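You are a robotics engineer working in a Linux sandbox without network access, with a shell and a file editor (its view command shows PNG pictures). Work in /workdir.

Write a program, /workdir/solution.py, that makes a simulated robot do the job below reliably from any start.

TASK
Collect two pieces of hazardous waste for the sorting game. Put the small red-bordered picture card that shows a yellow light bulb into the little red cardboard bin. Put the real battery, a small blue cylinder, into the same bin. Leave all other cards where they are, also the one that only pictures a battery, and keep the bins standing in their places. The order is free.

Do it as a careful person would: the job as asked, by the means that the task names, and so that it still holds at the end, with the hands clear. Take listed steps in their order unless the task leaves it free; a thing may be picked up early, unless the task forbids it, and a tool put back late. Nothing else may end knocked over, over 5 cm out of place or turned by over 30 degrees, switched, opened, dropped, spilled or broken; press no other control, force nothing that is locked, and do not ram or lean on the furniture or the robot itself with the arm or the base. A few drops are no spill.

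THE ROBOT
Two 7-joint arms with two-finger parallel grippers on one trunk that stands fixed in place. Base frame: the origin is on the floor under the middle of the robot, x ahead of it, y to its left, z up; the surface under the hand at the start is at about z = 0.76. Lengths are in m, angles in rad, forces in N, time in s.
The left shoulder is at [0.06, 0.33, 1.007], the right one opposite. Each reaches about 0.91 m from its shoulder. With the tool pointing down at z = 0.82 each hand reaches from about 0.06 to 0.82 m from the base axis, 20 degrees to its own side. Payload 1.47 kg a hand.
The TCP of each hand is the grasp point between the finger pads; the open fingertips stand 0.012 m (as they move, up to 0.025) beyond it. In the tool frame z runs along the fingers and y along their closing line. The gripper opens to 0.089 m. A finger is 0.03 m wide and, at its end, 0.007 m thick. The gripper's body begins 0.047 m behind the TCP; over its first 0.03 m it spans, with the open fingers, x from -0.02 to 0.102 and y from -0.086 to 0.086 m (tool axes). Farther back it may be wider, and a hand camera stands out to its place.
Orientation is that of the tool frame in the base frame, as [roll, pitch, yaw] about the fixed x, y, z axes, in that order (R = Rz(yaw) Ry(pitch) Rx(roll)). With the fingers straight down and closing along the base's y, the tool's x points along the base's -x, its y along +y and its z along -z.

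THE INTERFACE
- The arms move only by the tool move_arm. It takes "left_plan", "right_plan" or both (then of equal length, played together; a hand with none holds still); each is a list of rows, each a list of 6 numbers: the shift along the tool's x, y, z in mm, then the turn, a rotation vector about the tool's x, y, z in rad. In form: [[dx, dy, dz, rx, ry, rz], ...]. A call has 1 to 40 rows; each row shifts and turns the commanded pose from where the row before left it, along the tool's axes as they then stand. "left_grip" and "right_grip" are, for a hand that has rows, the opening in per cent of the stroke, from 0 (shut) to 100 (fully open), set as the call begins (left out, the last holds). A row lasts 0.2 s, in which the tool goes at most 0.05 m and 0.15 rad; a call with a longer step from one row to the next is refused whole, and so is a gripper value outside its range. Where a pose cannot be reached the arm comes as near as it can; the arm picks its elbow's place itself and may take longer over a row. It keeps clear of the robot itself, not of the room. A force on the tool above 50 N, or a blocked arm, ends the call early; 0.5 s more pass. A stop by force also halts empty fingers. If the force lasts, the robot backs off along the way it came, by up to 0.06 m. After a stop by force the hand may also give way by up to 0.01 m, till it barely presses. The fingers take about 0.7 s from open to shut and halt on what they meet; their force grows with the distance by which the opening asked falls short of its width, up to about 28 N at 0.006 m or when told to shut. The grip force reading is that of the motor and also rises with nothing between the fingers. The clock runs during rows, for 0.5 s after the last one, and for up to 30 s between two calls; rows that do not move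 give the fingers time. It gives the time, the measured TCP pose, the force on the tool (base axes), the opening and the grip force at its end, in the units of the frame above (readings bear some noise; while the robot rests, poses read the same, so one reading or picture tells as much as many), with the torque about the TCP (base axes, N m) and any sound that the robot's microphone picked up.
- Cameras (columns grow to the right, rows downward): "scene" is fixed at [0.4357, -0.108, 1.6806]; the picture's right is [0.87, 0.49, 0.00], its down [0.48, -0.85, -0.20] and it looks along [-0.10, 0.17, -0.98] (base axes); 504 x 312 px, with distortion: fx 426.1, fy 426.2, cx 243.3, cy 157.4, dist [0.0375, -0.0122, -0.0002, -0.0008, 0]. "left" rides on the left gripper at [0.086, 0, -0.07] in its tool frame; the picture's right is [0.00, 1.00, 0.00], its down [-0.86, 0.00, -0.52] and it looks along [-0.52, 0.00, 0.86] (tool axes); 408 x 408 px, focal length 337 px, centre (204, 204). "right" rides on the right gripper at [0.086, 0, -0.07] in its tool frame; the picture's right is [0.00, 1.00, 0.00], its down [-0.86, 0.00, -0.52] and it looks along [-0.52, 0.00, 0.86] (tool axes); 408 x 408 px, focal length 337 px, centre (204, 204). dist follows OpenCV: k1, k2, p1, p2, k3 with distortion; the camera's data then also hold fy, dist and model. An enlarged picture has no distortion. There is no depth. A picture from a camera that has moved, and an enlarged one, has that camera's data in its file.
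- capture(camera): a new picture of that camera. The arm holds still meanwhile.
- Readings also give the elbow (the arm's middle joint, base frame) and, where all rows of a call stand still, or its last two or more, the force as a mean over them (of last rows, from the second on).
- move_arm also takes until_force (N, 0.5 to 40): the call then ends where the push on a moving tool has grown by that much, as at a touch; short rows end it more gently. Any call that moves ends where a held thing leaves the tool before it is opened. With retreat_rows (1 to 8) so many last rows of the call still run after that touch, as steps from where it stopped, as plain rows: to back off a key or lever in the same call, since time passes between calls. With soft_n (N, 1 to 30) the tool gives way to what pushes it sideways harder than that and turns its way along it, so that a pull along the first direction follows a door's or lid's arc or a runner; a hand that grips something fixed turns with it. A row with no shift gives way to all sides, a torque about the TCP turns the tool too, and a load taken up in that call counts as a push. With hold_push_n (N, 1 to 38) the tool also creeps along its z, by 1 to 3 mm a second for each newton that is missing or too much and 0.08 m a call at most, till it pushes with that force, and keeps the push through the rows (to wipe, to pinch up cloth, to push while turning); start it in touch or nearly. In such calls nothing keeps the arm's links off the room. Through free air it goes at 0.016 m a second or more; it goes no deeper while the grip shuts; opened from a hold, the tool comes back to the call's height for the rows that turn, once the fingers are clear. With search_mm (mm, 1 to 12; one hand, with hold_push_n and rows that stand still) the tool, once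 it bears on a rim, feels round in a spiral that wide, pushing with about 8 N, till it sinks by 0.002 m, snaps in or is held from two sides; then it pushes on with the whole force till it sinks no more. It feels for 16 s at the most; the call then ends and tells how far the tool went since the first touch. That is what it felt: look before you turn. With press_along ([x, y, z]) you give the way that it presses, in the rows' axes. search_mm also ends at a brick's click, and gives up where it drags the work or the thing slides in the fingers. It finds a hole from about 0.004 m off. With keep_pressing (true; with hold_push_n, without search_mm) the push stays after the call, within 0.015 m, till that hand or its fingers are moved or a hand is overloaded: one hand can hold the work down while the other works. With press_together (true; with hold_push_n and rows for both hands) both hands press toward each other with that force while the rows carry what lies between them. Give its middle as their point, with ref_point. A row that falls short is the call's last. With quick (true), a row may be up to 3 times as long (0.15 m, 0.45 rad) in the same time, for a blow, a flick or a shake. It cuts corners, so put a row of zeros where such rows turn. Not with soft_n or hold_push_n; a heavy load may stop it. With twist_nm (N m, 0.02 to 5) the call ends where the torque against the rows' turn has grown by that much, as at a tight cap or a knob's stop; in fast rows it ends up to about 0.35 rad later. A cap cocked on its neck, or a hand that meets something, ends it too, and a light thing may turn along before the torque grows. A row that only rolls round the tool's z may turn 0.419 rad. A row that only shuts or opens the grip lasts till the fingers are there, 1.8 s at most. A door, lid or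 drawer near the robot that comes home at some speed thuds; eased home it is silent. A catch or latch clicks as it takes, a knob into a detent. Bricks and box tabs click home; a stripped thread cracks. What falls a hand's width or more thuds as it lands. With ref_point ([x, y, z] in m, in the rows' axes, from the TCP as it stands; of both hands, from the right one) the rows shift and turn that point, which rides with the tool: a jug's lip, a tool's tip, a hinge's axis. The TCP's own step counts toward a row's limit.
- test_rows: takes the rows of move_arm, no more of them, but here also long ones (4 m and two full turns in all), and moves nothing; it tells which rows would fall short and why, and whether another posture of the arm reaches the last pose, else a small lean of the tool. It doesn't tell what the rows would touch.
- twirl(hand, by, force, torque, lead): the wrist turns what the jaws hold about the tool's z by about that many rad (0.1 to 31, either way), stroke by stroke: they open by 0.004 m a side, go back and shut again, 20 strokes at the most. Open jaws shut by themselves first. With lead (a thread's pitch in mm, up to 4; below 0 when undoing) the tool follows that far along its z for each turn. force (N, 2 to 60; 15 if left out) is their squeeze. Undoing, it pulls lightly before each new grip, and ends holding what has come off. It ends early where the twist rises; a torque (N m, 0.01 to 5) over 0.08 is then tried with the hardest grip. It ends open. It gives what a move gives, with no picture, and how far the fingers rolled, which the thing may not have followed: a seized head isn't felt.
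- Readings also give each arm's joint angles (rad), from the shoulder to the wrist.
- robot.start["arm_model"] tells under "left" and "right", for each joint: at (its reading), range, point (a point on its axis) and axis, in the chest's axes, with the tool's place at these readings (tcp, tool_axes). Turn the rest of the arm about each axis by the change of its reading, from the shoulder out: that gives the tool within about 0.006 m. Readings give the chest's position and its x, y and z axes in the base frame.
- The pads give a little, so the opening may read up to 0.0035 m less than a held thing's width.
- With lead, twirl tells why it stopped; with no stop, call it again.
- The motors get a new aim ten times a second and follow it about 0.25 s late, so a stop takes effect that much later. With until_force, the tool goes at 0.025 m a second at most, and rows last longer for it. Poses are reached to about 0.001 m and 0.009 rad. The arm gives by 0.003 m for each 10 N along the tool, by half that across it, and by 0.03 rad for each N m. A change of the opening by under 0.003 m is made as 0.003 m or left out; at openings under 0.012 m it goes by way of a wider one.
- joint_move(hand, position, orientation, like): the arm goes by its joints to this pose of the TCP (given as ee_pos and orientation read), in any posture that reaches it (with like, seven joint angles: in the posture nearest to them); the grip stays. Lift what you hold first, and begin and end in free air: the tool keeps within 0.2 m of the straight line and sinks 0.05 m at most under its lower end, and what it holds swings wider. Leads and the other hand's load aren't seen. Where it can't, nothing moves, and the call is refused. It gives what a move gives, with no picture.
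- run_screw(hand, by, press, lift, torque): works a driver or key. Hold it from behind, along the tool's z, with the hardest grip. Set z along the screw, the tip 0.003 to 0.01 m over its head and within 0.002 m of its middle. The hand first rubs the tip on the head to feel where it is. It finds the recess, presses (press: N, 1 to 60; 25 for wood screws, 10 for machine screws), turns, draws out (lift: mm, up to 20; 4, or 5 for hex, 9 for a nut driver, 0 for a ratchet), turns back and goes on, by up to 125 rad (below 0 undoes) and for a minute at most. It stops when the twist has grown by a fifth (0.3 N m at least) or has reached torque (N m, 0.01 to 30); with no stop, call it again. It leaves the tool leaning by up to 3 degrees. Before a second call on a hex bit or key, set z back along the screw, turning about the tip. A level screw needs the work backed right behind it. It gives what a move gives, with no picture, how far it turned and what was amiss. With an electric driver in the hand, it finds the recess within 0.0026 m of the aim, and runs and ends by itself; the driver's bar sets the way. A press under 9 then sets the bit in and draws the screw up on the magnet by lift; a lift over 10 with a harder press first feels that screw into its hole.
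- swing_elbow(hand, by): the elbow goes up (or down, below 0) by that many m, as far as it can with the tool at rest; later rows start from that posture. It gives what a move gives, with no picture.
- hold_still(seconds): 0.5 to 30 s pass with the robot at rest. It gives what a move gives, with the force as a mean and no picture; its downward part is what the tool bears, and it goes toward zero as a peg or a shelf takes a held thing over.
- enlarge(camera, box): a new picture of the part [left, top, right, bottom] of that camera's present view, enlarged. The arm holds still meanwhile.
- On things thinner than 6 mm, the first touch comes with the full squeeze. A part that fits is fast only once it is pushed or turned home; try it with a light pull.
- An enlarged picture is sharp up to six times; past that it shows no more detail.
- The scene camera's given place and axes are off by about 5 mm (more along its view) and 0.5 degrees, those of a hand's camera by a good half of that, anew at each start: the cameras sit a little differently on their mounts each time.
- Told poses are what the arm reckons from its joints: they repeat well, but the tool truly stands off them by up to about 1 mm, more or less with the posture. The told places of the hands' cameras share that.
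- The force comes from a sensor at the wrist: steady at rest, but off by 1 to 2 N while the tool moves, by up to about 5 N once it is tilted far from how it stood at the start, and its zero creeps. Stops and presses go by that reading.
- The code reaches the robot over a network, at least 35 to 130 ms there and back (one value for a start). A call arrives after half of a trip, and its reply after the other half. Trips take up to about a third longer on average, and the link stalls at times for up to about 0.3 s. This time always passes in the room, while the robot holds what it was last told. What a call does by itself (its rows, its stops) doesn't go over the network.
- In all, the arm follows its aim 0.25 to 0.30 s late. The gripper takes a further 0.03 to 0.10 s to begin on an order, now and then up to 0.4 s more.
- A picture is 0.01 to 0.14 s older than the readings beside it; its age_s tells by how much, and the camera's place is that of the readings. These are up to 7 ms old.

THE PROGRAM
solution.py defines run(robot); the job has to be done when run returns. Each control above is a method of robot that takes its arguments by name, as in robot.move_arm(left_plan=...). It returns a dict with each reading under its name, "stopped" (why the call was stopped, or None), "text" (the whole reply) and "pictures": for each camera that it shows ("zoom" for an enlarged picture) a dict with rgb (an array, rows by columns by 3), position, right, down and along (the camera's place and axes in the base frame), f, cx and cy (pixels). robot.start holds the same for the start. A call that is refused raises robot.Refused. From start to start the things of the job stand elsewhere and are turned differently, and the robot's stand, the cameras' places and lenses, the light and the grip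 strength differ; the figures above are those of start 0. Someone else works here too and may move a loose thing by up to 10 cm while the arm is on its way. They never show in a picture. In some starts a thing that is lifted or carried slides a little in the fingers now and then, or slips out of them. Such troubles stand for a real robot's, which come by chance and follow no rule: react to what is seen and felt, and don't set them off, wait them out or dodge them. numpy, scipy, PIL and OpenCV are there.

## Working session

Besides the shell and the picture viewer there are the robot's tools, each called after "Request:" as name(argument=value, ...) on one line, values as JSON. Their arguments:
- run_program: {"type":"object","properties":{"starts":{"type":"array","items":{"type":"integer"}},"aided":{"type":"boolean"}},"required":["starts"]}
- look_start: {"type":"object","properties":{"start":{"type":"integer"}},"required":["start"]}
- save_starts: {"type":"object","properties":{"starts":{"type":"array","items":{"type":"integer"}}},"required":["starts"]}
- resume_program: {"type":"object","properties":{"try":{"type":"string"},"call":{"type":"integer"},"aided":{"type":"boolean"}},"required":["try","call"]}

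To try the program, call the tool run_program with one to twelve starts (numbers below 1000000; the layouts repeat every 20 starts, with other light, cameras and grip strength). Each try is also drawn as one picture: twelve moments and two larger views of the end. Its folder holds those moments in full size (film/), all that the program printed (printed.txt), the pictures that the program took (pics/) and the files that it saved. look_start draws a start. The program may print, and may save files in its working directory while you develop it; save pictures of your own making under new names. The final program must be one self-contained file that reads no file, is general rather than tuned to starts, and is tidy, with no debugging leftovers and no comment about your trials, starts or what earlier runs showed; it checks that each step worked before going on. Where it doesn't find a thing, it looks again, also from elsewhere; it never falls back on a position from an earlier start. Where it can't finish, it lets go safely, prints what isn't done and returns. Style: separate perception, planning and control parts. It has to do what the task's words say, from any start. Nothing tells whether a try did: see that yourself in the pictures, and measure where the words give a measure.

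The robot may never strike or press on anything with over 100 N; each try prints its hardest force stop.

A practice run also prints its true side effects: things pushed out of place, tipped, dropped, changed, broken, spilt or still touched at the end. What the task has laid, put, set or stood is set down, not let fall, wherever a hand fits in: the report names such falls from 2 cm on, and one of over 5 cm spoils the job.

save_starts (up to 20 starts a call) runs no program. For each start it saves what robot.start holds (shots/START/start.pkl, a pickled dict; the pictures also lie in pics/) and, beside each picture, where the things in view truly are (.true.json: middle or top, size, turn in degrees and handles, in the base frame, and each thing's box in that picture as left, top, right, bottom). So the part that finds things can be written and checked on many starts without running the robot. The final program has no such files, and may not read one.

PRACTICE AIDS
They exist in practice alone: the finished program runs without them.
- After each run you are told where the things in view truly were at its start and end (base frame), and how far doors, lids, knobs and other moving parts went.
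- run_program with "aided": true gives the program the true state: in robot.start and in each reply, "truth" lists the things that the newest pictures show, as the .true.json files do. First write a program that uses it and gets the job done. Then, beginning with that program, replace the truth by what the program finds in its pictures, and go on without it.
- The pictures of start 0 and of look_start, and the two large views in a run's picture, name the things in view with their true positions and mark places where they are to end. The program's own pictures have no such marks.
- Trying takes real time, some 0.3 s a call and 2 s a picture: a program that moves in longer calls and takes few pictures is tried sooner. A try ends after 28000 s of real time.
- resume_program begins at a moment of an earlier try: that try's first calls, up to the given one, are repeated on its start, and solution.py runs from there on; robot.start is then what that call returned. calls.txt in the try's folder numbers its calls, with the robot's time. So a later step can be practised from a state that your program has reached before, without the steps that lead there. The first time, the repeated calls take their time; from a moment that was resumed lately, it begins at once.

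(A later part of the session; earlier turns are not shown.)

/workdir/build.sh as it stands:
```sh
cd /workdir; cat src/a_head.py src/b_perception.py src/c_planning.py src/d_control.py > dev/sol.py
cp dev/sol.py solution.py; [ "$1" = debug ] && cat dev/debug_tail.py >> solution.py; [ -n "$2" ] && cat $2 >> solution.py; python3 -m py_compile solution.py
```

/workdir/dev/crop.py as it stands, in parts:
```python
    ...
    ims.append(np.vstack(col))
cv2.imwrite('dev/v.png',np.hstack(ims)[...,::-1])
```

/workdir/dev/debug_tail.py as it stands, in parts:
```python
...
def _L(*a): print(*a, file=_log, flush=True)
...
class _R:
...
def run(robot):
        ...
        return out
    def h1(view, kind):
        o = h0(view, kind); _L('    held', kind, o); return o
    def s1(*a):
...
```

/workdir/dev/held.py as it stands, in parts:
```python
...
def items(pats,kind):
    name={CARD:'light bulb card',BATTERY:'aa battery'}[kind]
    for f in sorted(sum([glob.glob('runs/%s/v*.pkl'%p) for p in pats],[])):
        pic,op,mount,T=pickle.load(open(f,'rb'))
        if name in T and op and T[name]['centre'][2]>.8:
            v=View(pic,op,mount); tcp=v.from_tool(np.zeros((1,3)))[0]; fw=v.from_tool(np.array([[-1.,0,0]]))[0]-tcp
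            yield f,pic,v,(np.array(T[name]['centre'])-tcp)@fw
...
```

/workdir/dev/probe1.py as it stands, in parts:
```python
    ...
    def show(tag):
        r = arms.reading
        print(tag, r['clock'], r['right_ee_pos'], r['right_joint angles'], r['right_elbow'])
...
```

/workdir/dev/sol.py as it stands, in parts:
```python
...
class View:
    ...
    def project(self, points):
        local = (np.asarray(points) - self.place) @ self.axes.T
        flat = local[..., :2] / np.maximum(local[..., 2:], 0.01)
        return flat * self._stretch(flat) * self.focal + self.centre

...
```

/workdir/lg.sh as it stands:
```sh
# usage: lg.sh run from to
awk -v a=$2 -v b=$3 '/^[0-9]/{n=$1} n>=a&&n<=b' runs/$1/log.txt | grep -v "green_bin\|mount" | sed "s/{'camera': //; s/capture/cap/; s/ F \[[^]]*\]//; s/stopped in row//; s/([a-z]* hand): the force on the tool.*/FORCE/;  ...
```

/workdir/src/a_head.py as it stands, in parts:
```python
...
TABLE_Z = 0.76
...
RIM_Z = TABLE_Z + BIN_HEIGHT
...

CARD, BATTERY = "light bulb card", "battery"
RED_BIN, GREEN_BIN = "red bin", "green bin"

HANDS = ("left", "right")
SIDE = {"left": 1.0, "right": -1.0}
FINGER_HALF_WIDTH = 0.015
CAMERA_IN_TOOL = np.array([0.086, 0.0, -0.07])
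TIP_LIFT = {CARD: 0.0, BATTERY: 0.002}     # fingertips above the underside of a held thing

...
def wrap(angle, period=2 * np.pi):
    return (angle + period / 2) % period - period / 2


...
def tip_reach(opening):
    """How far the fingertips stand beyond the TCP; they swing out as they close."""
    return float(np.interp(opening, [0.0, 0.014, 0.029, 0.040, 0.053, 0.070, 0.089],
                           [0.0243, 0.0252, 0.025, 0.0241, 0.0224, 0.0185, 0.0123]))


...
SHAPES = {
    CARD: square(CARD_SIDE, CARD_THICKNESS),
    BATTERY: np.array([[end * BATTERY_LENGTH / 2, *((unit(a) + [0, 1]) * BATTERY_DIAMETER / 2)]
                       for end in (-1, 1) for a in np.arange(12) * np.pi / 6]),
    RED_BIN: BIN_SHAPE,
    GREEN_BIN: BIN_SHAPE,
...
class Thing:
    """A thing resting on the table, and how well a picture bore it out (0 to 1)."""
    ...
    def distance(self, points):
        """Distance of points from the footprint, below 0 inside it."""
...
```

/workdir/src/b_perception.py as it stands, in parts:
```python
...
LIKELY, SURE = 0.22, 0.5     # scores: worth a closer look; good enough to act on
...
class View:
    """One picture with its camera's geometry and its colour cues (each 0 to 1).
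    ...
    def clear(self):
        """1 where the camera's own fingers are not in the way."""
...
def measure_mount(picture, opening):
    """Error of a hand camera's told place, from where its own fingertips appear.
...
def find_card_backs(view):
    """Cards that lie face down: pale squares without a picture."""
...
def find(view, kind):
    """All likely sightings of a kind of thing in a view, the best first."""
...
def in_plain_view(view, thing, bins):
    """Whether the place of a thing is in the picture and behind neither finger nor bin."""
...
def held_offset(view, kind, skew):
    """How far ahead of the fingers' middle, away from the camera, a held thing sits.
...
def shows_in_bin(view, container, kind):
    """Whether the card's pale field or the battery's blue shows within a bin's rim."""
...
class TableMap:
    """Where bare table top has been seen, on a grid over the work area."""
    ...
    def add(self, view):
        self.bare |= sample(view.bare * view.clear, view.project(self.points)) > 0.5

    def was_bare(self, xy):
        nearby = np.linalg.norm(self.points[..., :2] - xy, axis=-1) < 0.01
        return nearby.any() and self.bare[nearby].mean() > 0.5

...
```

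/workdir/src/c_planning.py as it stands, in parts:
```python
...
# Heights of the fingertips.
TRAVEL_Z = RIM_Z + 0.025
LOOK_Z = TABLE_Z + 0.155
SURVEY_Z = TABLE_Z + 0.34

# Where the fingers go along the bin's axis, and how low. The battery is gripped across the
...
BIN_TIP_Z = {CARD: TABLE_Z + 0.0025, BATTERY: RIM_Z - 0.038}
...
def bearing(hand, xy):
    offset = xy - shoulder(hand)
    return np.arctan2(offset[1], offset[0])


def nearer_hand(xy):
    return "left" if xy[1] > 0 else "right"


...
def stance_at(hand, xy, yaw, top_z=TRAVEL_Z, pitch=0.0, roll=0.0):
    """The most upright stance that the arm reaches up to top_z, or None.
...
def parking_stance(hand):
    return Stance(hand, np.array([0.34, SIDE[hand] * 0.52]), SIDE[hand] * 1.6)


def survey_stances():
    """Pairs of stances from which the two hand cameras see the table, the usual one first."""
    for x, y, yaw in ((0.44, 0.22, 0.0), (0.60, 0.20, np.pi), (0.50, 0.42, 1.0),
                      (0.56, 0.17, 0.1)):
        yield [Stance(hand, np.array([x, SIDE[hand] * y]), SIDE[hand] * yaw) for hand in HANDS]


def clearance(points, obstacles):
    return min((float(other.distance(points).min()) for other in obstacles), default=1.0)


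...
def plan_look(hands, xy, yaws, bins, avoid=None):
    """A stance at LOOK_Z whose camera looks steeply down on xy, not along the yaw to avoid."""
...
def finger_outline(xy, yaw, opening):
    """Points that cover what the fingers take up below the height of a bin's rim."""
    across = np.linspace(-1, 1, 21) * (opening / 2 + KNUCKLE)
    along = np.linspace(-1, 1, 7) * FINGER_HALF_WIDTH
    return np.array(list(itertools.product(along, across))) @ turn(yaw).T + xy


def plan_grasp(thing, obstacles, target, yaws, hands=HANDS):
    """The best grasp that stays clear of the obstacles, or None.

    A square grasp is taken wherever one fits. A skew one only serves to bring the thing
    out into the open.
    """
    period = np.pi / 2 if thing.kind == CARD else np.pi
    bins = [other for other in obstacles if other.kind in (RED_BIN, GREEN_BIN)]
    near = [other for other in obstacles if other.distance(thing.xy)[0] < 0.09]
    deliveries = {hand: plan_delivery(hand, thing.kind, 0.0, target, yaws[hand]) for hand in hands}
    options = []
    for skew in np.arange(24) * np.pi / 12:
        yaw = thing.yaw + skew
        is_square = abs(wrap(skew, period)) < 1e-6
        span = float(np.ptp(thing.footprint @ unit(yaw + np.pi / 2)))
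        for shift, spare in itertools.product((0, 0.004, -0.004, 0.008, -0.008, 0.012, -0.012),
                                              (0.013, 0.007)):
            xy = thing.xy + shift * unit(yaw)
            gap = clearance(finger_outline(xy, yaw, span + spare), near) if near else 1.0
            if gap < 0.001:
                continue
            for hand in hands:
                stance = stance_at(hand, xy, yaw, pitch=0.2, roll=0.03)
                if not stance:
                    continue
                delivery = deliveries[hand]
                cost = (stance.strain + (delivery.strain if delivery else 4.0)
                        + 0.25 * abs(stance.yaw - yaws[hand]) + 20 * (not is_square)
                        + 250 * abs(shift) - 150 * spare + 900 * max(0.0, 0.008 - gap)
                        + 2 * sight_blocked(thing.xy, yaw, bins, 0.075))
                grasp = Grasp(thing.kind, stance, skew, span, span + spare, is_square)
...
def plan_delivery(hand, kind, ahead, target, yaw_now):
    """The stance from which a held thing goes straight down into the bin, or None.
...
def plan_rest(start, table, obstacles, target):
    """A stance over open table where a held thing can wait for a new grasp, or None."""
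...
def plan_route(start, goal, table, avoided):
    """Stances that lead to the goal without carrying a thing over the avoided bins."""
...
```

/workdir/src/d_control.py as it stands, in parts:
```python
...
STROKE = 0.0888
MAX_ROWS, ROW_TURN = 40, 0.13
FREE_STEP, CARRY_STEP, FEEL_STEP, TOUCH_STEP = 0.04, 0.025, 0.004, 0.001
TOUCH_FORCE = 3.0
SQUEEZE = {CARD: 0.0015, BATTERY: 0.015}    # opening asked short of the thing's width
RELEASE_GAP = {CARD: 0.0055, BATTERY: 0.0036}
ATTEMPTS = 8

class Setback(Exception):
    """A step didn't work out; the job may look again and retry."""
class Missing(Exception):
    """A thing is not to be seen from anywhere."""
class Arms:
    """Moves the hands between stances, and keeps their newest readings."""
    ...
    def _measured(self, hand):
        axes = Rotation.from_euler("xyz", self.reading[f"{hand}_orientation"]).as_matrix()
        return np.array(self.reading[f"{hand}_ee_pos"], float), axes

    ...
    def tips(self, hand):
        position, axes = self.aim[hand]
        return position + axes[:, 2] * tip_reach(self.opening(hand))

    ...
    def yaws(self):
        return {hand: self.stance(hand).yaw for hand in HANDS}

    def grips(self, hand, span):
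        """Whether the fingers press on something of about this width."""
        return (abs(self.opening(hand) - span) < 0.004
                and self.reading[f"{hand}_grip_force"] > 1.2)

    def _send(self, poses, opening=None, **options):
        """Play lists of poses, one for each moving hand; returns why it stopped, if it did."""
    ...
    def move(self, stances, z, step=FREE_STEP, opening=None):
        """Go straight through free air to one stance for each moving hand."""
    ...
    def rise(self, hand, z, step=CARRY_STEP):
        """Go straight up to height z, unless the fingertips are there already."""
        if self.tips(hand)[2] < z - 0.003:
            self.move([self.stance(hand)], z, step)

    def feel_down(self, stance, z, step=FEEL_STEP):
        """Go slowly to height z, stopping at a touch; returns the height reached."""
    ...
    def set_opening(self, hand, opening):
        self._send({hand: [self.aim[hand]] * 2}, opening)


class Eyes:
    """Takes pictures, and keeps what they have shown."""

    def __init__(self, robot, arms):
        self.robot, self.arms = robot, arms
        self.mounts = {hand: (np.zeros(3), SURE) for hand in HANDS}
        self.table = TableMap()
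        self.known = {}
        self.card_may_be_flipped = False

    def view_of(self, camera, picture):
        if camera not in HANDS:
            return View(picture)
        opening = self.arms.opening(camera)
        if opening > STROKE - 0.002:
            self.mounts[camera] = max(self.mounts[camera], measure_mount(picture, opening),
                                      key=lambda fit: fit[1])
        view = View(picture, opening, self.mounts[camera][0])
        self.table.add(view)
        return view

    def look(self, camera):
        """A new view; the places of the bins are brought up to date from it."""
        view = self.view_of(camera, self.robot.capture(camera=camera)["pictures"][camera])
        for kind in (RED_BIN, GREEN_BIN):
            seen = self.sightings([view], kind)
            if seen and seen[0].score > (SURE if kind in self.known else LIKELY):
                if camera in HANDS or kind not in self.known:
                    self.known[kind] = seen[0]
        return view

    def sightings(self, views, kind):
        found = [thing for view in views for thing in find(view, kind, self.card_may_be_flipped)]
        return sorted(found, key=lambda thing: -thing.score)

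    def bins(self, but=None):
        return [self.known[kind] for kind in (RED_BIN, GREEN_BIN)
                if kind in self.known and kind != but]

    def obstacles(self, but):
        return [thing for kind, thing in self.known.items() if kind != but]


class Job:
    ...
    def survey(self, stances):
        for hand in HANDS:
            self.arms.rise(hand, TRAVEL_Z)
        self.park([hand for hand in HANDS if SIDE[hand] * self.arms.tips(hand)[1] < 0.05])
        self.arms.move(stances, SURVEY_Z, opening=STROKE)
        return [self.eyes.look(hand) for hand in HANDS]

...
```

View /workdir/runs/008_start6/film.png

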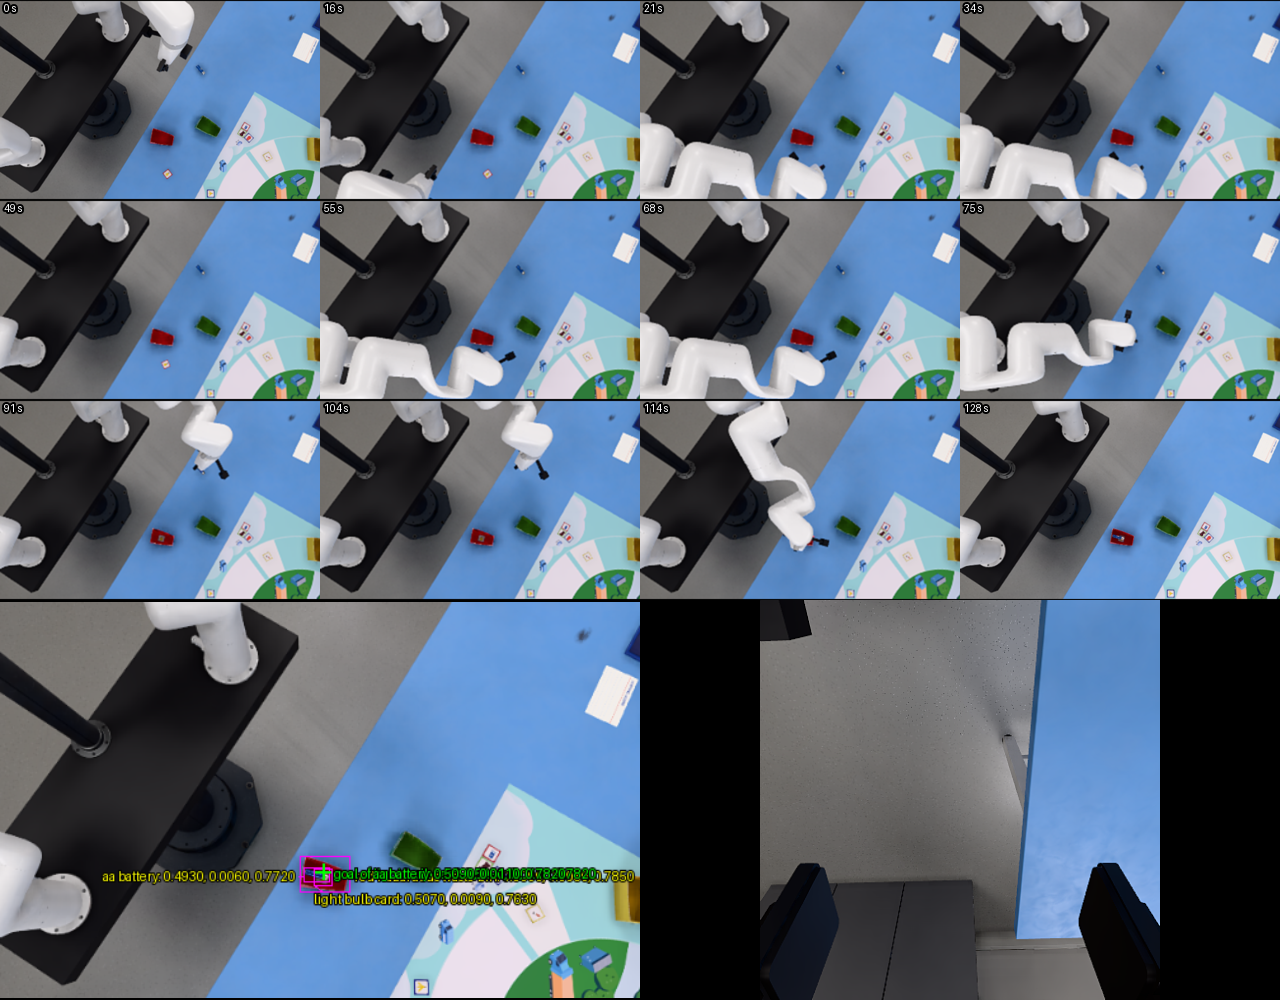

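```bash
cd /workdir && python3 - <<'E'
p='src/d_control.py'; s=open(p).read()
def rep(a,b):
    global s
    assert s.count(a)==1,(s.count(a),a)
    s=s.replace(a,b)
rep('''        self._send({hand: [self.aim[hand]] * 2}, opening)
''','''        self._send({hand: [self.aim[hand]] * 2}, opening)

    def elbow_swing(self, hand):
        """How far the upper arm is rolled out of the posture with the elbow on top."""
        return abs(self.reading[f"{hand}_joint angles"][2])

    def raise_elbow(self, hand):
        """High in free air: undo a posture that would run the shoulder into its end stop."""
        if self.elbow_swing(hand) < 0.5:
            return
        stance, joints = self.stance(hand), self.reading[f"{hand}_joint angles"]
        outward = bearing(hand, stance.xy)
        like = [-SIDE[hand] * outward, 0.0, 0.0, joints[3], 0.0, joints[5],
                SIDE[hand] * (stance.yaw - outward) - np.pi]
        try:
            self.reading = self.robot.joint_move(
                hand=hand, position=self.reading[f"{hand}_ee_pos"],
                orientation=self.reading[f"{hand}_orientation"], like=[float(a) for a in like])
        except self.robot.Refused:
            return
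        self.aim[hand] = self._measured(hand)
''')
i=s.index("class Eyes:")
s=s[:i]+'''class Eyes:
    """Takes pictures, and keeps what they have shown."""

    def __init__(self, robot, arms):
        self.robot, self.arms = robot, arms
        self.mounts = {hand: (np.zeros(3), SURE) for hand in HANDS}
        self.table = TableMap()
        self.known = {}
        self.card_was_lifted = False

    def view_of(self, camera, picture):
        if camera not in HANDS:
            return View(picture)
        opening = self.arms.opening(camera)
        if opening > STROKE - 0.002:
            self.mounts[camera] = max(self.mounts[camera], measure_mount(picture, opening),
                                      key=lambda fit: fit[1])
        view = View(picture, opening, self.mounts[camera][0])
        self.table.add(view)
        return view

    def look(self, camera):
        """A new view; the places of the bins are brought up to date from it."""
        view = self.view_of(camera, self.robot.capture(camera=camera)["pictures"][camera])
        for kind in BINS:
            seen = find(view, kind)
            if seen and (kind not in self.known or (seen[0].score > SURE and camera in HANDS)):
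                self.known[kind] = seen[0]
        return view

    def sightings(self, views, kind, near=None):
        """Sightings, the best first; of the unsure ones only those a stray move from near."""
        found = [thing for view in views for thing in find(view, kind)]
        if kind == CARD and self.card_was_lifted:
            found += [card for view in views for card in find_card_backs(view)
                      if self.table.was_bare(card.xy)]
        if near is not None:
            found = [thing for thing in found
                     if thing.score > SURE or np.linalg.norm(thing.xy - near) < STRAY]
        return sorted(found, key=lambda thing: -thing.score)

    def bins(self, but=None):
        return [self.known[kind] for kind in BINS if kind in self.known and kind != but]

    def obstacles(self, but):
        return [thing for kind, thing in self.known.items() if kind != but]


class Job:
    """The steps of the job, each checked by sight or by feel."""

    def __init__(self, robot):
        self.robot = robot
        self.arms = Arms(robot)
        self.eyes = Eyes(robot, self.arms)
        self.load = None        # the grasp on the thing in hand
        self.binned = set()     # what has been seen in the red bin

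    # Getting about

    def park(self, hands):
        stances = [parking_stance(hand) for hand in hands]
        stances = [stance for stance in stances
                   if np.linalg.norm(self.arms.stance(stance.hand).xy - stance.xy) > 0.02]
        for stance in stances:
            self.arms.rise(stance.hand, TRAVEL_Z)
        if stances:
            self.arms.move(stances, PARK_Z)
        for stance in stances:
            self.arms.raise_elbow(stance.hand)

    def go(self, stance, z, opening=None):
        """Bring one hand to a stance above the bins, with the other out of its way."""
        self.park([hand for hand in HANDS if hand != stance.hand
                   or (self.arms.elbow_swing(hand) > 1.2 and not self.load)])
        self.arms.rise(stance.hand, TRAVEL_Z)
        if not self.load:
            self.arms.move([stance], z, opening=opening)
            return
        start = self.arms.stance(stance.hand)
        for corner in plan_route(start, stance, self.eyes.table, self.eyes.bins(but=RED_BIN)):
            self.arms.move([corner], z, CARRY_STEP)
            self.check_load()

    # Finding things

    def survey(self, stances):
        for hand in HANDS:
            self.arms.rise(hand, TRAVEL_Z)
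        self.park([hand for hand in HANDS if SIDE[hand] * self.arms.tips(hand)[1] < 0.05])
        self.arms.move(stances, SURVEY_Z, opening=STROKE)
        views = [self.eyes.look(hand) for hand in HANDS]
        for hand in HANDS:
            self.arms.raise_elbow(hand)
        return views

    def first_look(self):
        views = [self.eyes.view_of(hand, self.robot.start["pictures"][hand]) for hand in HANDS]
        views += self.survey(next(survey_stances()))
        for kind in SHAPES:
            seen = self.eyes.sightings(views, kind)
            if seen:
                self.eyes.known[kind] = seen[0]

    def leads(self, kind):
        """Places where a thing may be: where it was last, then whatever new views suggest."""
        if kind in self.eyes.known:
            yield self.eyes.known[kind].xy
        if self.load:
            return
        for stances in survey_stances():
            for thing in self.eyes.sightings(self.survey(stances), kind)[:3]:
                yield thing.xy
        self.park(HANDS)
        for thing in self.eyes.sightings([self.eyes.look("scene")], kind)[:3]:
            yield thing.xy

    def close_looks(self, kind, xy, hand):
        """Sure sightings near xy, each with its view, from one side and then another."""
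        hands = [hand] if self.load else sorted(HANDS, key=lambda other: other != hand)
        avoid = None
        for _ in range(3):
            stance = plan_look(hands, xy, self.arms.yaws(), self.eyes.bins(but=kind), avoid)
            if not stance:
                return
            self.go(stance, LOOK_Z, None if self.load else STROKE)
            view = self.eyes.look(stance.hand)
            seen = self.eyes.sightings([view], kind, near=xy)
            if seen and seen[0].score > SURE and in_plain_view(view, seen[0], []):
                self.eyes.known[kind] = seen[0]
                yield seen[0], view
            if seen and np.linalg.norm(seen[0].xy - xy) > 0.02:
                xy = seen[0].xy
            elif avoid is None:
                avoid = stance.yaw
            else:
                return

    def locate(self, kind, hand=None):
        for xy in self.leads(kind):
            for thing, view in self.close_looks(kind, xy, hand or nearer_hand(xy)):
                return thing, view
        if self.load:
            raise Setback(f"the {kind} is no longer where it was")
        self.eyes.known.pop(kind, None)
        raise Missing(f"the {kind} is nowhere to be seen")

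    def inspect_bin(self, expected, hand=None):
        """Note what lies in the red bin; look from more sides if the expected doesn't show."""
        container, view = self.locate(RED_BIN, hand)
        further = self.close_looks(RED_BIN, container.xy, hand or nearer_hand(container.xy))
        contents = set()
        for container, view in itertools.chain([(container, view)], further):
            contents |= {kind for kind in expected if shows_in_bin(view, container, kind)}
            if contents == expected:
                break
        self.binned = contents
        for kind in contents:
            self.eyes.known.pop(kind, None)

    # Picking up

    def grasp_for(self, thing):
        return plan_grasp(thing, self.eyes.obstacles(but=thing.kind), self.eyes.known[RED_BIN],
                          self.arms.yaws())

    def look_again(self, thing, hand):
        """The thing as the hand on its way down sees it; a setback if it has gone."""
        view = self.eyes.look(hand)
        if not in_plain_view(view, thing, self.eyes.bins()):
            return thing
        seen = self.eyes.sightings([view], thing.kind, near=thing.xy)
        if seen:
            self.eyes.known[thing.kind] = seen[0]
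            change = wrap(seen[0].yaw - thing.yaw, np.pi / 2 if thing.kind == CARD else 2 * np.pi)
            if np.linalg.norm(seen[0].xy - thing.xy) < 0.007 and abs(change) < 0.2:
                return replace(seen[0], yaw=thing.yaw + change) if seen[0].score > SURE else thing
        raise Setback(f"the {thing.kind} has moved")

    def pick(self, thing):
        kind, grasp = thing.kind, self.grasp_for(thing)
        if not grasp:
            raise Setback(f"no hand can get at the {kind}")
        stance, hand = grasp.stance, grasp.stance.hand
        self.go(stance, TRAVEL_Z, grasp.opening)
        self.arms.set_opening(hand, grasp.opening)

        corner_drop = FINGER_HALF_WIDTH * np.linalg.norm(stance.lean)
        for z in (TABLE_Z + 0.024, TABLE_Z + 0.006 + corner_drop):
            seen = self.look_again(thing, hand)
            stance = replace(stance, xy=stance.xy + seen.xy - thing.xy,
                             yaw=stance.yaw + seen.yaw - thing.yaw)
            thing = seen
            if clearance(finger_outline(stance.xy, stance.yaw, grasp.opening),
                         self.eyes.bins()) < -0.002:
                raise Setback(f"a bin is in the way of the fingers by the {kind}")
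            if self.arms.feel_down(stance, z) > z + 0.003:
                raise Setback(f"the fingers met something on the way down to the {kind}")
        self.look_again(thing, hand)

        floor = self.arms.feel_down(stance, TABLE_Z - 0.005, TOUCH_STEP)
        swing = tip_reach(grasp.span) - tip_reach(grasp.opening)
        lift = max(TIP_LIFT[kind] - corner_drop, 0.0) + swing - TIP_PRELOAD
        self.arms.move([stance], floor + lift)
        self.arms.set_opening(hand, grasp.span - SQUEEZE[kind])
        if not self.arms.grips(hand, grasp.span):
            self.arms.set_opening(hand, grasp.opening)
            raise Setback(f"the fingers didn't close on the {kind}")
        self.load = grasp
        self.eyes.card_was_lifted |= kind == CARD
        self.arms.rise(hand, TRAVEL_Z, LIFT_STEP)
        self.check_load()

    # Putting down

    def check_load(self):
        if not self.arms.grips(self.load.stance.hand, self.load.span):
            raise Setback(f"the {self.load.kind} slipped out")

    def unload(self):
        """Note that the thing that was in hand now lies somewhere under it."""
        stance = self.arms.stance(self.load.stance.hand)
        self.eyes.known[self.load.kind] = Thing(self.load.kind, stance.xy,
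                                                stance.yaw - self.load.skew)
        self.load = None

    def release(self, gap):
        """Open the fingers a little and draw them straight up."""
        hand, span = self.load.stance.hand, self.load.span
        self.arms.set_opening(hand, span + gap)
        if self.arms.grips(hand, span):
            self.arms.set_opening(hand, span + gap + 0.001)
        self.unload()
        self.arms.rise(hand, TRAVEL_Z, LIFT_STEP)

    def put_in_bin(self):
        """Set the held thing down in the red bin; False if this grasp can't do that."""
        kind, hand = self.load.kind, self.load.stance.hand
        for _ in range(7):
            before = self.eyes.known[RED_BIN]
            ahead = held_offset(self.eyes.look(hand), kind, self.load.skew) or 0.0
            target, now = self.eyes.known[RED_BIN], self.arms.stance(hand)
            stance = plan_delivery(hand, kind, ahead, target, now.yaw)
            if not stance:
                return False
            arrived = np.linalg.norm(stance.xy - now.xy) < 0.004 and abs(stance.yaw - now.yaw) < 0.1
            if not arrived:
                self.go(stance, TRAVEL_Z)
            elif target is before:
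                self.locate(RED_BIN, hand)
            else:
                self.arms.move([stance], TRAVEL_Z - 0.008, CARRY_STEP)
                reached = self.arms.feel_down(stance, BIN_TIP_Z[kind])
                self.check_load()
                if reached < RELEASE_Z:
                    self.release(RELEASE_GAP[kind])
                    return True
                self.arms.rise(hand, TRAVEL_Z, LIFT_STEP)
        return False

    def put_on_table(self):
        """Set the held thing down in the open, within reach of the hand nearer the bin."""
        kind, hand = self.load.kind, self.load.stance.hand
        stance = plan_rest(self.arms.stance(hand), self.eyes.table, self.eyes.obstacles(but=kind),
                           self.eyes.known[RED_BIN]) or self.load.stance
        self.go(stance, TRAVEL_Z)
        if self.arms.feel_down(stance, TABLE_Z + 0.008) < TABLE_Z + 0.01:
            self.arms.feel_down(stance, TABLE_Z - 0.003, TOUCH_STEP)
        self.check_load()
        if self.arms.tips(hand)[2] > RELEASE_Z:
            self.arms.rise(hand, TRAVEL_Z, LIFT_STEP)
            self.eyes.look(hand)
            raise Setback(f"something is in the way of the {kind} on the table")
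        self.release(0.008)

    # The job

    def recover(self):
        """After a setback: note a lost load, and bring the fingers up clear of the bins."""
        for hand, _ in itertools.product(HANDS, range(3)):
            if self.load and not self.arms.grips(self.load.stance.hand, self.load.span):
                self.unload()
            try:
                self.arms.rise(hand, TRAVEL_Z, LIFT_STEP)
            except Setback as setback:
                print(f"Setback: {setback}")

    def attempt(self, step, *arguments):
        """Take a step; after a setback get ready for another, and return False."""
        try:
            step(*arguments)
            return True
        except Setback as setback:
            print(f"Setback: {setback}")
            self.recover()
            return False

    def advance(self, kind):
        """Bring a thing into the red bin, or else to a better place for the next grasp."""
        known = self.eyes.known
        if RED_BIN not in known:
            self.locate(RED_BIN)
        if self.load:
            self.put_on_table()
        if kind in known and known[RED_BIN].distance(known[kind].xy)[0] < 0.05:
            self.inspect_bin(self.binned | {kind})
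            if kind in self.binned:
                return
        rough = self.grasp_for(known[kind]) if kind in known else None
        thing, _ = self.locate(kind, rough.stance.hand if rough else None)
        if known[RED_BIN].distance(thing.xy)[0] < 0:
            self.inspect_bin(self.binned | {kind})
            return
        self.pick(thing)
        hand = self.load.stance.hand
        if self.load.square and self.put_in_bin():
            self.inspect_bin(self.binned | {kind}, hand)
        else:
            self.put_on_table()

    def collect(self):
        attempts = dict.fromkeys(WASTE, ATTEMPTS)
        while pending := [kind for kind in WASTE if attempts[kind] > 0 and kind not in self.binned]:
            kind = pending[0]
            attempts[kind] -= 1
            try:
                self.attempt(self.advance, kind)
            except Missing as missing:
                print(f"Setback: {missing}")
                attempts[kind] -= ATTEMPTS // 2
                if RED_BIN in self.eyes.known:      # it may have fallen into the bin
                    self.eyes.known[kind] = replace(self.eyes.known[RED_BIN], kind=kind)

    def withdraw(self):
        """Set down whatever is still in hand, and take both hands clear."""
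        if self.load:
            self.put_on_table()
        self.park(HANDS)


def run(robot):
    job = Job(robot)
    job.attempt(job.first_look)
    job.collect()
    if not any(job.attempt(job.withdraw) for _ in range(3)):
        print("Not done: the hands are not clear.")
    for kind in WASTE:
        print(f"The {kind} is in the red bin." if kind in job.binned
              else f"Not done: the {kind} was not seen in the red bin.")
'''
rep("FREE_STEP, CARRY_STEP, FEEL_STEP, TOUCH_STEP = 0.04, 0.025, 0.004, 0.001","FREE_STEP, CARRY_STEP, LIFT_STEP, FEEL_STEP, TOUCH_STEP = 0.04, 0.025, 0.012, 0.004, 0.001")
rep("ATTEMPTS = 8","TIP_PRELOAD = 0.001                         # keeps closing fingertips down on the table\nSTRAY = 0.13                                # how far a thing may be moved or bounce\nATTEMPTS = 14")
rep("CARD: 0.0015,","CARD: 0.0150,")
open(p,'w').write(s)
p='src/a_head.py'; s=open(p).read()
rep('CARD, BATTERY = "light','WASTE = CARD, BATTERY = "light')
rep('RED_BIN, GREEN_BIN = "red','BINS = RED_BIN, GREEN_BIN = "red')
rep("BATTERY: 0.002}","BATTERY: 0.0025}")
open(p,'w').write(s)
p='src/c_planning.py'; s=open(p).read()
rep("SURVEY_Z = TABLE_Z + 0.34\n","PARK_Z = TABLE_Z + 0.29\nSURVEY_Z = TABLE_Z + 0.34\n")
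rep("TRAVEL_Z = RIM_Z","RELEASE_Z = TABLE_Z + 0.021      # the highest from which a thing is let go\nTRAVEL_Z = RIM_Z")
rep("other.kind in (RED_BIN, GREEN_BIN)","other.kind in BINS")
rep("target, yaws, hands=HANDS):","target, yaws):")
rep("yaws[hand]) for hand in hands}","yaws[hand]) for hand in HANDS}")
rep("            for hand in hands:\n                stance = stance_at(hand, xy, yaw, pitch","            for hand in HANDS:\n                stance = stance_at(hand, xy, yaw, pitch")
open(p,'w').write(s)
p='dev/debug_tail.py'; s=open(p).read()
rep("def h1(view, kind):\n        o = h0(view, kind)","def h1(view, kind, *a):\n        o = h0(view, kind, *a)")
rep("            else:\n","            elif name != 'capture':\n                h = k['hand']; _L(s.n, name, 't', o['clock'], h, o[h+'_joint angles'], o['stopped'])\n            else:\n")
open(p,'w').write(s)
E
sh build.sh debug; python3 --version; python3 dev/ev.py '007*' '008*'
```

```text
Python 3.13.15
battery 0 n 62 miss 0 score [0.54 0.61 0.71] mean [ 0.3  -0.19 -0.15] sd [1.04 0.8  0.48] max [2.5  1.8  1.34]
battery 0.9 n 32 miss 0 score [0.62 0.69 0.75] mean [ 0.22 -0.33 -0.22] sd [0.98 0.83 0.48] max [2.09 2.03 1.05]
battery 0.96 n 36 miss 0 score [0.28 0.65 0.71] mean [-0.46  3.28  0.96] sd [ 3.12 21.47  7.36] max [ 17.92 130.2   44.32]
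battery 1.05 n 20 miss 0 score [0.46 0.51 0.65] mean [ 1.03 -0.54 -0.76] sd [2.09 0.97 1.11] max [5.09 2.38 3.46]
held battery 0.9 n 54 miss 0 score [1. 1. 1.] mean [1.22 0.   0.  ] sd [0.85 0.   0.  ] max [2.93 0.   0.  ]
held light bulb card 0.9 n 32 miss 0 score [1. 1. 1.] mean [0.31 0.   0.  ] sd [0.76 0.   0.  ] max [1.94 0.   0.  ]
light bulb card 0 n 51 miss 0 score [0.73 0.74 0.76] mean [ 0.08 -0.03 -0.1 ] sd [0.85 0.91 0.43] max [3.25 5.51 1.4 ]
light bulb card 0.9 n 30 miss 0 score [0.75 0.77 0.79] mean [ 0.05  0.06 -0.03] sd [0.7  0.54 0.36] max [2.68 1.2  1.01]
light bulb card 0.96 n 30 miss 0 score [0.57 0.72 0.77] mean [ 0.13  0.09 -0.08] sd [0.82 0.82 0.39] max [2.6  2.57 1.  ]
light bulb card 1.05 n 23 miss 1 score [0.24 0.25 0.3 ] mean [ 0.06 -0.46 -0.07] sd [1.79 1.37 0.67] max [3.24 3.63 1.72]
red bin 0.9 n 26 miss 0 score [0.57 0.59 0.63] mean [ 0.42 -1.39 -0.  ] sd [1.49 1.12 0.34] max [2.74 3.7  0.9 ]
red bin 0.96 n 42 miss 0 score [0.48 0.56 0.83] mean [ 0.56 -0.52 -0.18] sd [1.58 1.5  0.46] max [3.08 3.36 1.05]
red bin 1.05 n 21 miss 0 score [0.62 0.75 0.79] mean [ 0.02 -0.65 -0.15] sd [1.83 1.78 0.3 ] max [3.77 2.92 0.75]
007_start18/v050_right.pkl battery [  1.     0.28 -17.92 130.2   44.32   1.  ]
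007_start3/v003_right.pkl light bulb card [1.18 0.   0.   0.   0.   1.  ]
008_start11/v072_right.pkl red bin [  1.     0.23   2.54   1.08 165.52   0.  ]
008_start13/v026_right.pkl battery [  0.99   0.26 363.52 247.74 105.04   0.  ]
008_start8/v015_right.pkl red bin [ 0.93  0.3  27.    0.03 94.    0.  ]
008_start9/v070_left.pkl red bin [   0.93    0.3    -5.44   -1.2  -165.36    0.  ]
```

Request:
run_program(starts=[2,5,7,9], aided=true)

```text
start 2: the program ran to its end; ended at 103 s after 62 calls; force stops 0; side effects: none; picture: runs/011_start2/film.png
truly, at the start (base frame, m): light bulb card middle [0.61, -0.169, 0.761], turned -13.0 degrees; red hazardous waste bin middle [0.518, -0.101, 0.785], turned -76.0 degrees; aa battery middle [0.587, 0.454, 0.767], turned 16.0 degrees; green recycling bin middle [0.599, 0.1, 0.785], turned -90.0 degrees
truly, at the end (base frame, m): light bulb card middle [0.516, -0.099, 0.763], turned -77.0 degrees; red hazardous waste bin middle [0.518, -0.102, 0.785], turned -76.0 degrees; aa battery middle [0.507, -0.106, 0.772], turned 13.0 degrees
truly, parts that move: ink pad lid turns from 0 (shut) to 178 (open) degrees: 178 at the start, 178 to 178 on the way, 178 at the end
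Setback: the battery has moved
The light bulb card is in the red bin.
The battery is in the red bin.

start 5: the program ran to its end; ended at 135 s after 91 calls; force stops 0; side effects: none; picture: runs/011_start5/film.png
truly, at the start (base frame, m): light bulb card middle [0.523, -0.167, 0.761], turned -79.0 degrees; red hazardous waste bin middle [0.652, -0.307, 0.785], turned 55.0 degrees; aa battery middle [0.448, 0.057, 0.767], turned 124.0 degrees; green recycling bin middle [0.649, 0.05, 0.785], turned -90.0 degrees
truly, at the end (base frame, m): light bulb card middle [0.652, -0.309, 0.763], turned -124.0 degrees; red hazardous waste bin middle [0.652, -0.307, 0.785], turned 56.0 degrees; aa battery middle [0.662, -0.315, 0.772], turned 145.0 degrees
Setback: the light bulb card is nowhere to be seen
Setback: the light bulb card is nowhere to be seen
Not done: the light bulb card was not seen in the red bin.
The battery is in the red bin.

start 7: the program ran to its end; ended at 77 s after 51 calls; force stops 0; side effects: none; picture: runs/011_start7/film.png
truly, at the start (base frame, m): light bulb card middle [0.624, -0.418, 0.761], turned -8.0 degrees; red hazardous waste bin middle [0.615, -0.219, 0.785], turned 47.0 degrees; aa battery middle [0.58, 0.181, 0.767], turned 14.0 degrees; green recycling bin middle [0.699, 0.1, 0.785], turned -90.0 degrees
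truly, at the end (base frame, m): light bulb card middle [0.615, -0.222, 0.763], turned -43.0 degrees; red hazardous waste bin middle [0.615, -0.219, 0.785], turned 47.0 degrees; aa battery middle [0.626, -0.23, 0.772], turned -43.0 degrees
The light bulb card is in the red bin.
The battery is in the red bin.

start 9: the program ran to its end; ended at 127 s after 87 calls; force stops 0; side effects: none; picture: runs/011_start9/film.png
truly, at the start (base frame, m): light bulb card middle [0.468, -0.423, 0.761], turned 73.0 degrees; red hazardous waste bin middle [0.474, -0.08, 0.785], turned 34.0 degrees; aa battery middle [0.533, 0.288, 0.767], turned 136.0 degrees; green recycling bin middle [0.649, 0.05, 0.785], turned -90.0 degrees
truly, at the end (base frame, m): light bulb card middle [0.474, -0.081, 0.763], turned 34.0 degrees; red hazardous waste bin middle [0.474, -0.08, 0.785], turned 34.0 degrees; aa battery middle [0.483, -0.091, 0.772], turned 124.0 degrees
Setback: the light bulb card has moved
Setback: the light bulb card is nowhere to be seen
The light bulb card is in the red bin.
The battery is in the red bin.
```

```bash
cd /workdir && sh lg.sh 011_start5 1 70 | grep -v "see red\|see batt\|see card" | cut -c1-130; cat > dev/inbin.py <<'E'
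import sys,glob,pickle,numpy as np,cv2
sys.path.insert(0,'dev')
from sol import *
ims=[]
for f in sorted(sum([glob.glob('runs/%s/v*.pkl'%p) for p in sys.argv[1:]],[])):
    pic,op,m,T=pickle.load(open(f,'rb'))
    if not op or op<.08: continue
    b,r=T.get('aa battery'),T.get('red hazardous waste bin')
    if not b or not r or np.linalg.norm(np.subtract(b['centre'],r['centre']))>.035: continue
    v=View(pic,op,m)
    if v.place[2]>1.05: continue
    S=find(v,RED_BIN)
    if not S: continue
    p=v.project(np.array(r['centre']))
    im=cv2.getRectSubPix(pic['rgb'],(200,200),tuple(p))
    cv2.putText(im,'%s %d %d'%(f.split('start')[1][:7],shows_in_bin(v,S[0],CARD),shows_in_bin(v,S[0],BATTERY)),(2,14),0,.45,(255,255,0),1)
    ims.append(im)
ims=ims[:40]
while len(ims)%8: ims.append(ims[0]*0)
cv2.imwrite('dev/v.png',np.vstack([np.hstack(ims[i:i+8]) for i in range(0,len(ims),8)])[...,::-1])
E
python3 dev/inbin.py '011*' '008*'
```

```text
1 t 2.6 left 5 g 100.0 .44 .2189 1.1123 yaw 0 j7 -2.812 J .5 -.3 -.2 w .0889 .0   
1 t 2.6 right 5 g 100.0 .4401 -.2201 1.1123 yaw 0 j7 -2.473 J 1.5 -.5 -.9 w .0889 .1   
2 cap left lig .523 -.167 .761 -79.0 0 red .652 -.307 .785 55.0 0 aa  .448 .057 .767 124.0 0
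3 cap right lig .523 -.167 .761 -79.0 0 red .652 -.307 .785 55.0 0 aa  .448 .057 .767 124.0 0
4 joint_move t 5.3 right .332 -.269 -.044 1.901 -.01 1.51 -2.848 None
5 t 9.6 left 13 .3389 .5202 1.0627 yaw 92 j7 -1.92 J -.0 -.5 -.4 w .0889 .0   
6 t 11.4 right 6 g 100.0 .5241 -.1694 .9276 yaw 0 j7 -2.806 J .4 .1 -.0 w .0889 .1   
7 cap right lig .523 -.167 .761 -79.0 0 red .652 -.307 .785 55.0 0 aa  .448 .057 .767 124.0 0
8 t 14.7 right 11 g 48.4 .5237 -.1681 .8583 yaw -79 j7 -1.438 J .4 .2 -.1 w .0429 .0   
9 t 15.7 right 2 g 48.4 .5236 -.1679 .8586 yaw -79 j7 -1.442 J .4 .2 -.1 w .0429 .1   
10 cap right lig .523 -.167 .761 -79.0 0 red .652 -.307 .785 55.0 0 aa  .448 .057 .767 124.0 0
11 t 19.0 right 13 .5243 -.1678 .8074 yaw -79 j7 -1.45 J .4 .3 -.1 w .0429 .1   
12 cap right lig .523 -.167 .761 -79.0 0 red .652 -.307 .785 55.0 0 aa  .448 .057 .767 124.0 0
13 t 20.8 right 5 .5242 -.1675 .7902 yaw -79 j7 -1.452 J .4 .3 -.1 w .0429 .1   
14 cap right lig .523 -.167 .761 -79.0 0 red .652 -.307 .785 55.0 0 aa  .448 .057 .767 124.0 0
15 t 23.7 right 12 .5249 -.1675 .784 yaw -79 j7 -1.454 J .4 .4 -.1 w .0429 .1  11 FORCE
16 t 24.5 right 1 .5233 -.1687 .784 yaw -79 j7 -1.454 J .4 .4 -.1 w .0429 .1   
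17 t 25.9 right 2 g 16.9 .5235 -.1687 .7849 yaw -79 j7 -1.456 J .4 .4 -.1 w .0299 22.7   
18 t 27.8 right 7 .5233 -.1686 .8598 yaw -79 j7 -1.438 J .4 .2 -.1 w .0299 23.4   
19 cap right lig .523 -.167 .836 -79.0 0 red .652 -.307 .785 55.0 0 aa  .448 .057 .767 124.0 0
    held light bulb card -.0004999999999999796
20 t 30.2 right 8 .6548 -.3119 .8588 yaw -125 j7 -1.03 J .2 .5 -.2 w .0299 23.2   
21 cap right lig .655 -.31 .835 -125.0 0 red .652 -.307 .785 55.0 0 aa  .448 .057 .767 124.0 0
    held light bulb card 2.0816681711721685e-17
22 t 31.1 right 1 .6524 -.3096 .8515 yaw -124 j7 -1.028 J .2 .5 -.2 w .0299 23.3   
23 t 35.1 right 17 .6519 -.3098 .7872 yaw -124 j7 -1.058 J .2 .6 -.2 w .0299 23.4   
24 t 36.3 right 2 g 40.0 .6518 -.3099 .7872 yaw -124 j7 -1.058 J .2 .6 -.2 w .0351 .0   
25 t 38.3 right 7 .6519 -.3098 .859 yaw -124 j7 -1.031 J .2 .5 -.3 w .0351 .1   
26 t 39.5 right 3 g 100.0 .6507 -.3091 .9269 yaw -124 j7 -1.005 J .2 .5 -.3 w .0889 .0   
27 cap right lig .652 -.309 .763 -125.0 0 red .652 -.307 .785 55.0 0 aa  .448 .057 .767 124.0 0
    in bin light bulb card True
28 t 43.4 right 11 g 100.0 .45 .0546 .9271 yaw -125 j7 -.194 J .8 .3 -.0 w .0889 .0   
29 cap right lig .652 -.309 .763 -125.0 0 red .652 -.307 .785 55.0 0 aa  .448 .057 .767 124.0 0
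30 t 46.2 right 10 g 30.9 .4499 .0571 .86 yaw -56 j7 -1.333 J .6 .4 .1 w .0276 .0   
31 t 48.0 right 2 g 30.9 .4491 .058 .8603 yaw -56 j7 -1.333 J .7 .4 .1 w .0276 .0   
32 cap right lig .652 -.309 .763 -125.0 0 red .652 -.307 .785 55.0 0 aa  .448 .057 .767 124.0 0
33 t 51.3 right 13 .4502 .0564 .8096 yaw -56 j7 -1.321 J .6 .5 .1 w .0276 .0   
34 cap right lig .652 -.309 .763 -125.0 0 red .652 -.307 .785 55.0 0 aa  .448 .057 .767 124.0 0
35 t 53.0 right 5 .4496 .0558 .792 yaw -56 j7 -1.307 J .7 .5 .1 w .0276 .0   
36 cap right lig .652 -.309 .763 -125.0 0 red .652 -.307 .785 55.0 0 aa  .448 .057 .767 124.0 0
37 t 55.8 right 12 .4494 .0559 .7852 yaw -56 j7 -1.306 J .7 .5 .1 w .0276 .0  11 FORCE
38 t 56.7 right 1 .4496 .0558 .787 yaw -57 j7 -1.299 J .7 .5 .1 w .0276 .0   
39 t 58.1 right 2 g .0 .4494 .056 .7872 yaw -57 j7 -1.304 J .6 .5 .1 w .014 22.5   
40 t 60.1 right 7 .449 .0553 .8603 yaw -57 j7 -1.319 J .6 .4 .2 w .014 22.7   
41 cap right lig .652 -.309 .763 -125.0 0 red .652 -.307 .785 55.0 0 aa  .447 .057 .84 123.0 0
    held battery -.0004999999999999796
42 t 64.3 right 18 .6613 -.3166 .8586 yaw -35 j7 -2.508 J .0 .5 .0 w .014 23.5   
43 cap right lig .652 -.309 .763 -125.0 0 red .652 -.307 .785 55.0 0 aa  .659 -.315 .838 145.0 0
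    held battery -.00099999999999998
44 t 65.3 right 1 .663 -.3172 .8523 yaw -35 j7 -2.513 J .0 .6 .0 w .014 23.1   
45 t 68.7 right 14 .6623 -.3175 .7972 yaw -35 j7 -2.508 J .0 .6 .0 w .014 23.2   
46 t 69.8 right 2 g 20.3 .6628 -.3174 .7971 yaw -35 j7 -2.505 J .0 .6 .0 w .0179 .1   
47 t 71.6 right 6 .6629 -.3178 .86 yaw -35 j7 -2.505 J -.0 .6 .0 w .0179 .0   
48 t 72.8 right 3 g 100.0 .651 -.3088 .9263 yaw -35 j7 -2.487 J -.0 .4 .0 w .0884 .1   
49 cap right lig .652 -.309 .763 -124.0 0 red .652 -.307 .785 56.0 0 aa  .662 -.315 .772 145.0 13
    in bin battery True
    in bin light bulb card False
50 t 73.9 right 1 g 100.0 .6514 -.3106 .9268 yaw -35 j7 -2.491 J -.0 .4 .0 w .0884 .0   
51 cap right lig .652 -.309 .763 -124.0 0 red .652 -.307 .785 56.0 0 aa  .662 -.315 .772 145.0 13
    in bin battery True
    in bin light bulb card False
52 t 77.4 right 13 g 100.0 .6516 -.3097 .9271 yaw -125 j7 -.995 J .2 .4 -.2 w .0884 .0   
53 cap right lig .652 -.309 .763 -124.0 0 red .652 -.307 .785 56.0 0 aa  .662 -.315 .772 145.0 13
    in bin battery True
    in bin light bulb card False
54 t 82.5 left 17 g 100.0 .4397 .221 1.1128 yaw 0 j7 -2.805 J .5 -.3 -.2 w .0889 .0   
54 t 82.5 right 17 g 100.0 .44 -.2197 1.1124 yaw 0 j7 -2.85 J .3 -.3 -.0 w .0884 .0   
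55 cap left lig .652 -.309 .763 -124.0 0 red .652 -.307 .785 56.0 0 aa  .662 -.315 .772 145.0 13
56 cap right lig .652 -.309 .763 -124.0 0 red .652 -.307 .785 56.0 0 aa  .662 -.315 .772 145.0 13
57 t 88.7 left 25 g 100.0 .5996 .201 1.1132 yaw 180 j7 .188 J .4 .3 -.2 w .0889 .1   
57 t 88.7 right 25 g 100.0 .5999 -.2004 1.1126 yaw 180 j7 .23 J .3 .3 -.1 w .0884 .1   
58 cap left lig .652 -.309 .763 -124.0 0 red .652 -.307 .785 56.0 0 aa  .662 -.315 .772 145.0 13
59 cap right lig .652 -.309 .763 -124.0 0 red .652 -.307 .785 56.0 0 aa  .662 -.315 .772 145.0 13
60 t 93.2 left 17 g 100.0 .4996 .4209 1.1123 yaw 57 j7 -2.323 J .1 -.1 -.3 w .0889 .1   
60 t 93.2 right 17 g 100.0 .4994 -.421 1.1122 yaw -57 j7 -2.334 J -.0 -.1 -.2 w .0884 .0   
61 cap left lig .652 -.309 .763 -124.0 0 red .652 -.307 .785 56.0 0 aa  .662 -.315 .772 145.0 13
62 cap right lig .652 -.309 .763 -124.0 0 red .652 -.307 .785 56.0 0 aa  .662 -.315 .772 145.0 13
63 t 95.6 left 7 g 100.0 .5593 .1699 1.1133 yaw 6 j7 -2.744 J .4 .2 -.1 w .0889 .0   
63 t 95.6 right 7 g 100.0 .5608 -.1702 1.1126 yaw -6 j7 -2.717 J .2 .2 .1 w .0884 .1   
64 cap left lig .652 -.309 .763 -124.0 0 red .652 -.307 .785 56.0 0 aa  .662 -.315 .772 145.0 13
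65 cap right lig .652 -.309 .763 -124.0 0 red .652 -.307 .785 56.0 0 aa  .662 -.315 .772 145.0 13
66 t 99.9 left 12 .3407 .5197 1.062 yaw 91 j7 -1.922 J -.0 -.5 -.4 w .0889 .1   
66 t 99.9 right 12 .34 -.5195 1.062 yaw -92 j7 -1.977 J -.2 -.5 -.3 w .0884 .0   
67 cap scene lig .652 -.309 .763 -124.0 0 red .652 -.307 .785 56.0 0 aa  .662 -.315 .772 145.0 13
68 t 102.9 right 10 g 100.0 .6522 -.3095 .9258 yaw -92 j7 -1.522 J .1 .4 -.1 w .0884 .1   
69 cap right lig .652 -.309 .763 -124.0 0 red .652 -.307 .785 56.0 0 aa  .662 -.315 .772 145.0 13
    in bin battery True
    in bin light bulb card False
70 t 104.0 right 1 g 100.0 .6514 -.3097 .9279 yaw -92 j7 -1.52 J .1 .4 -.1 w .0884 .0   
```

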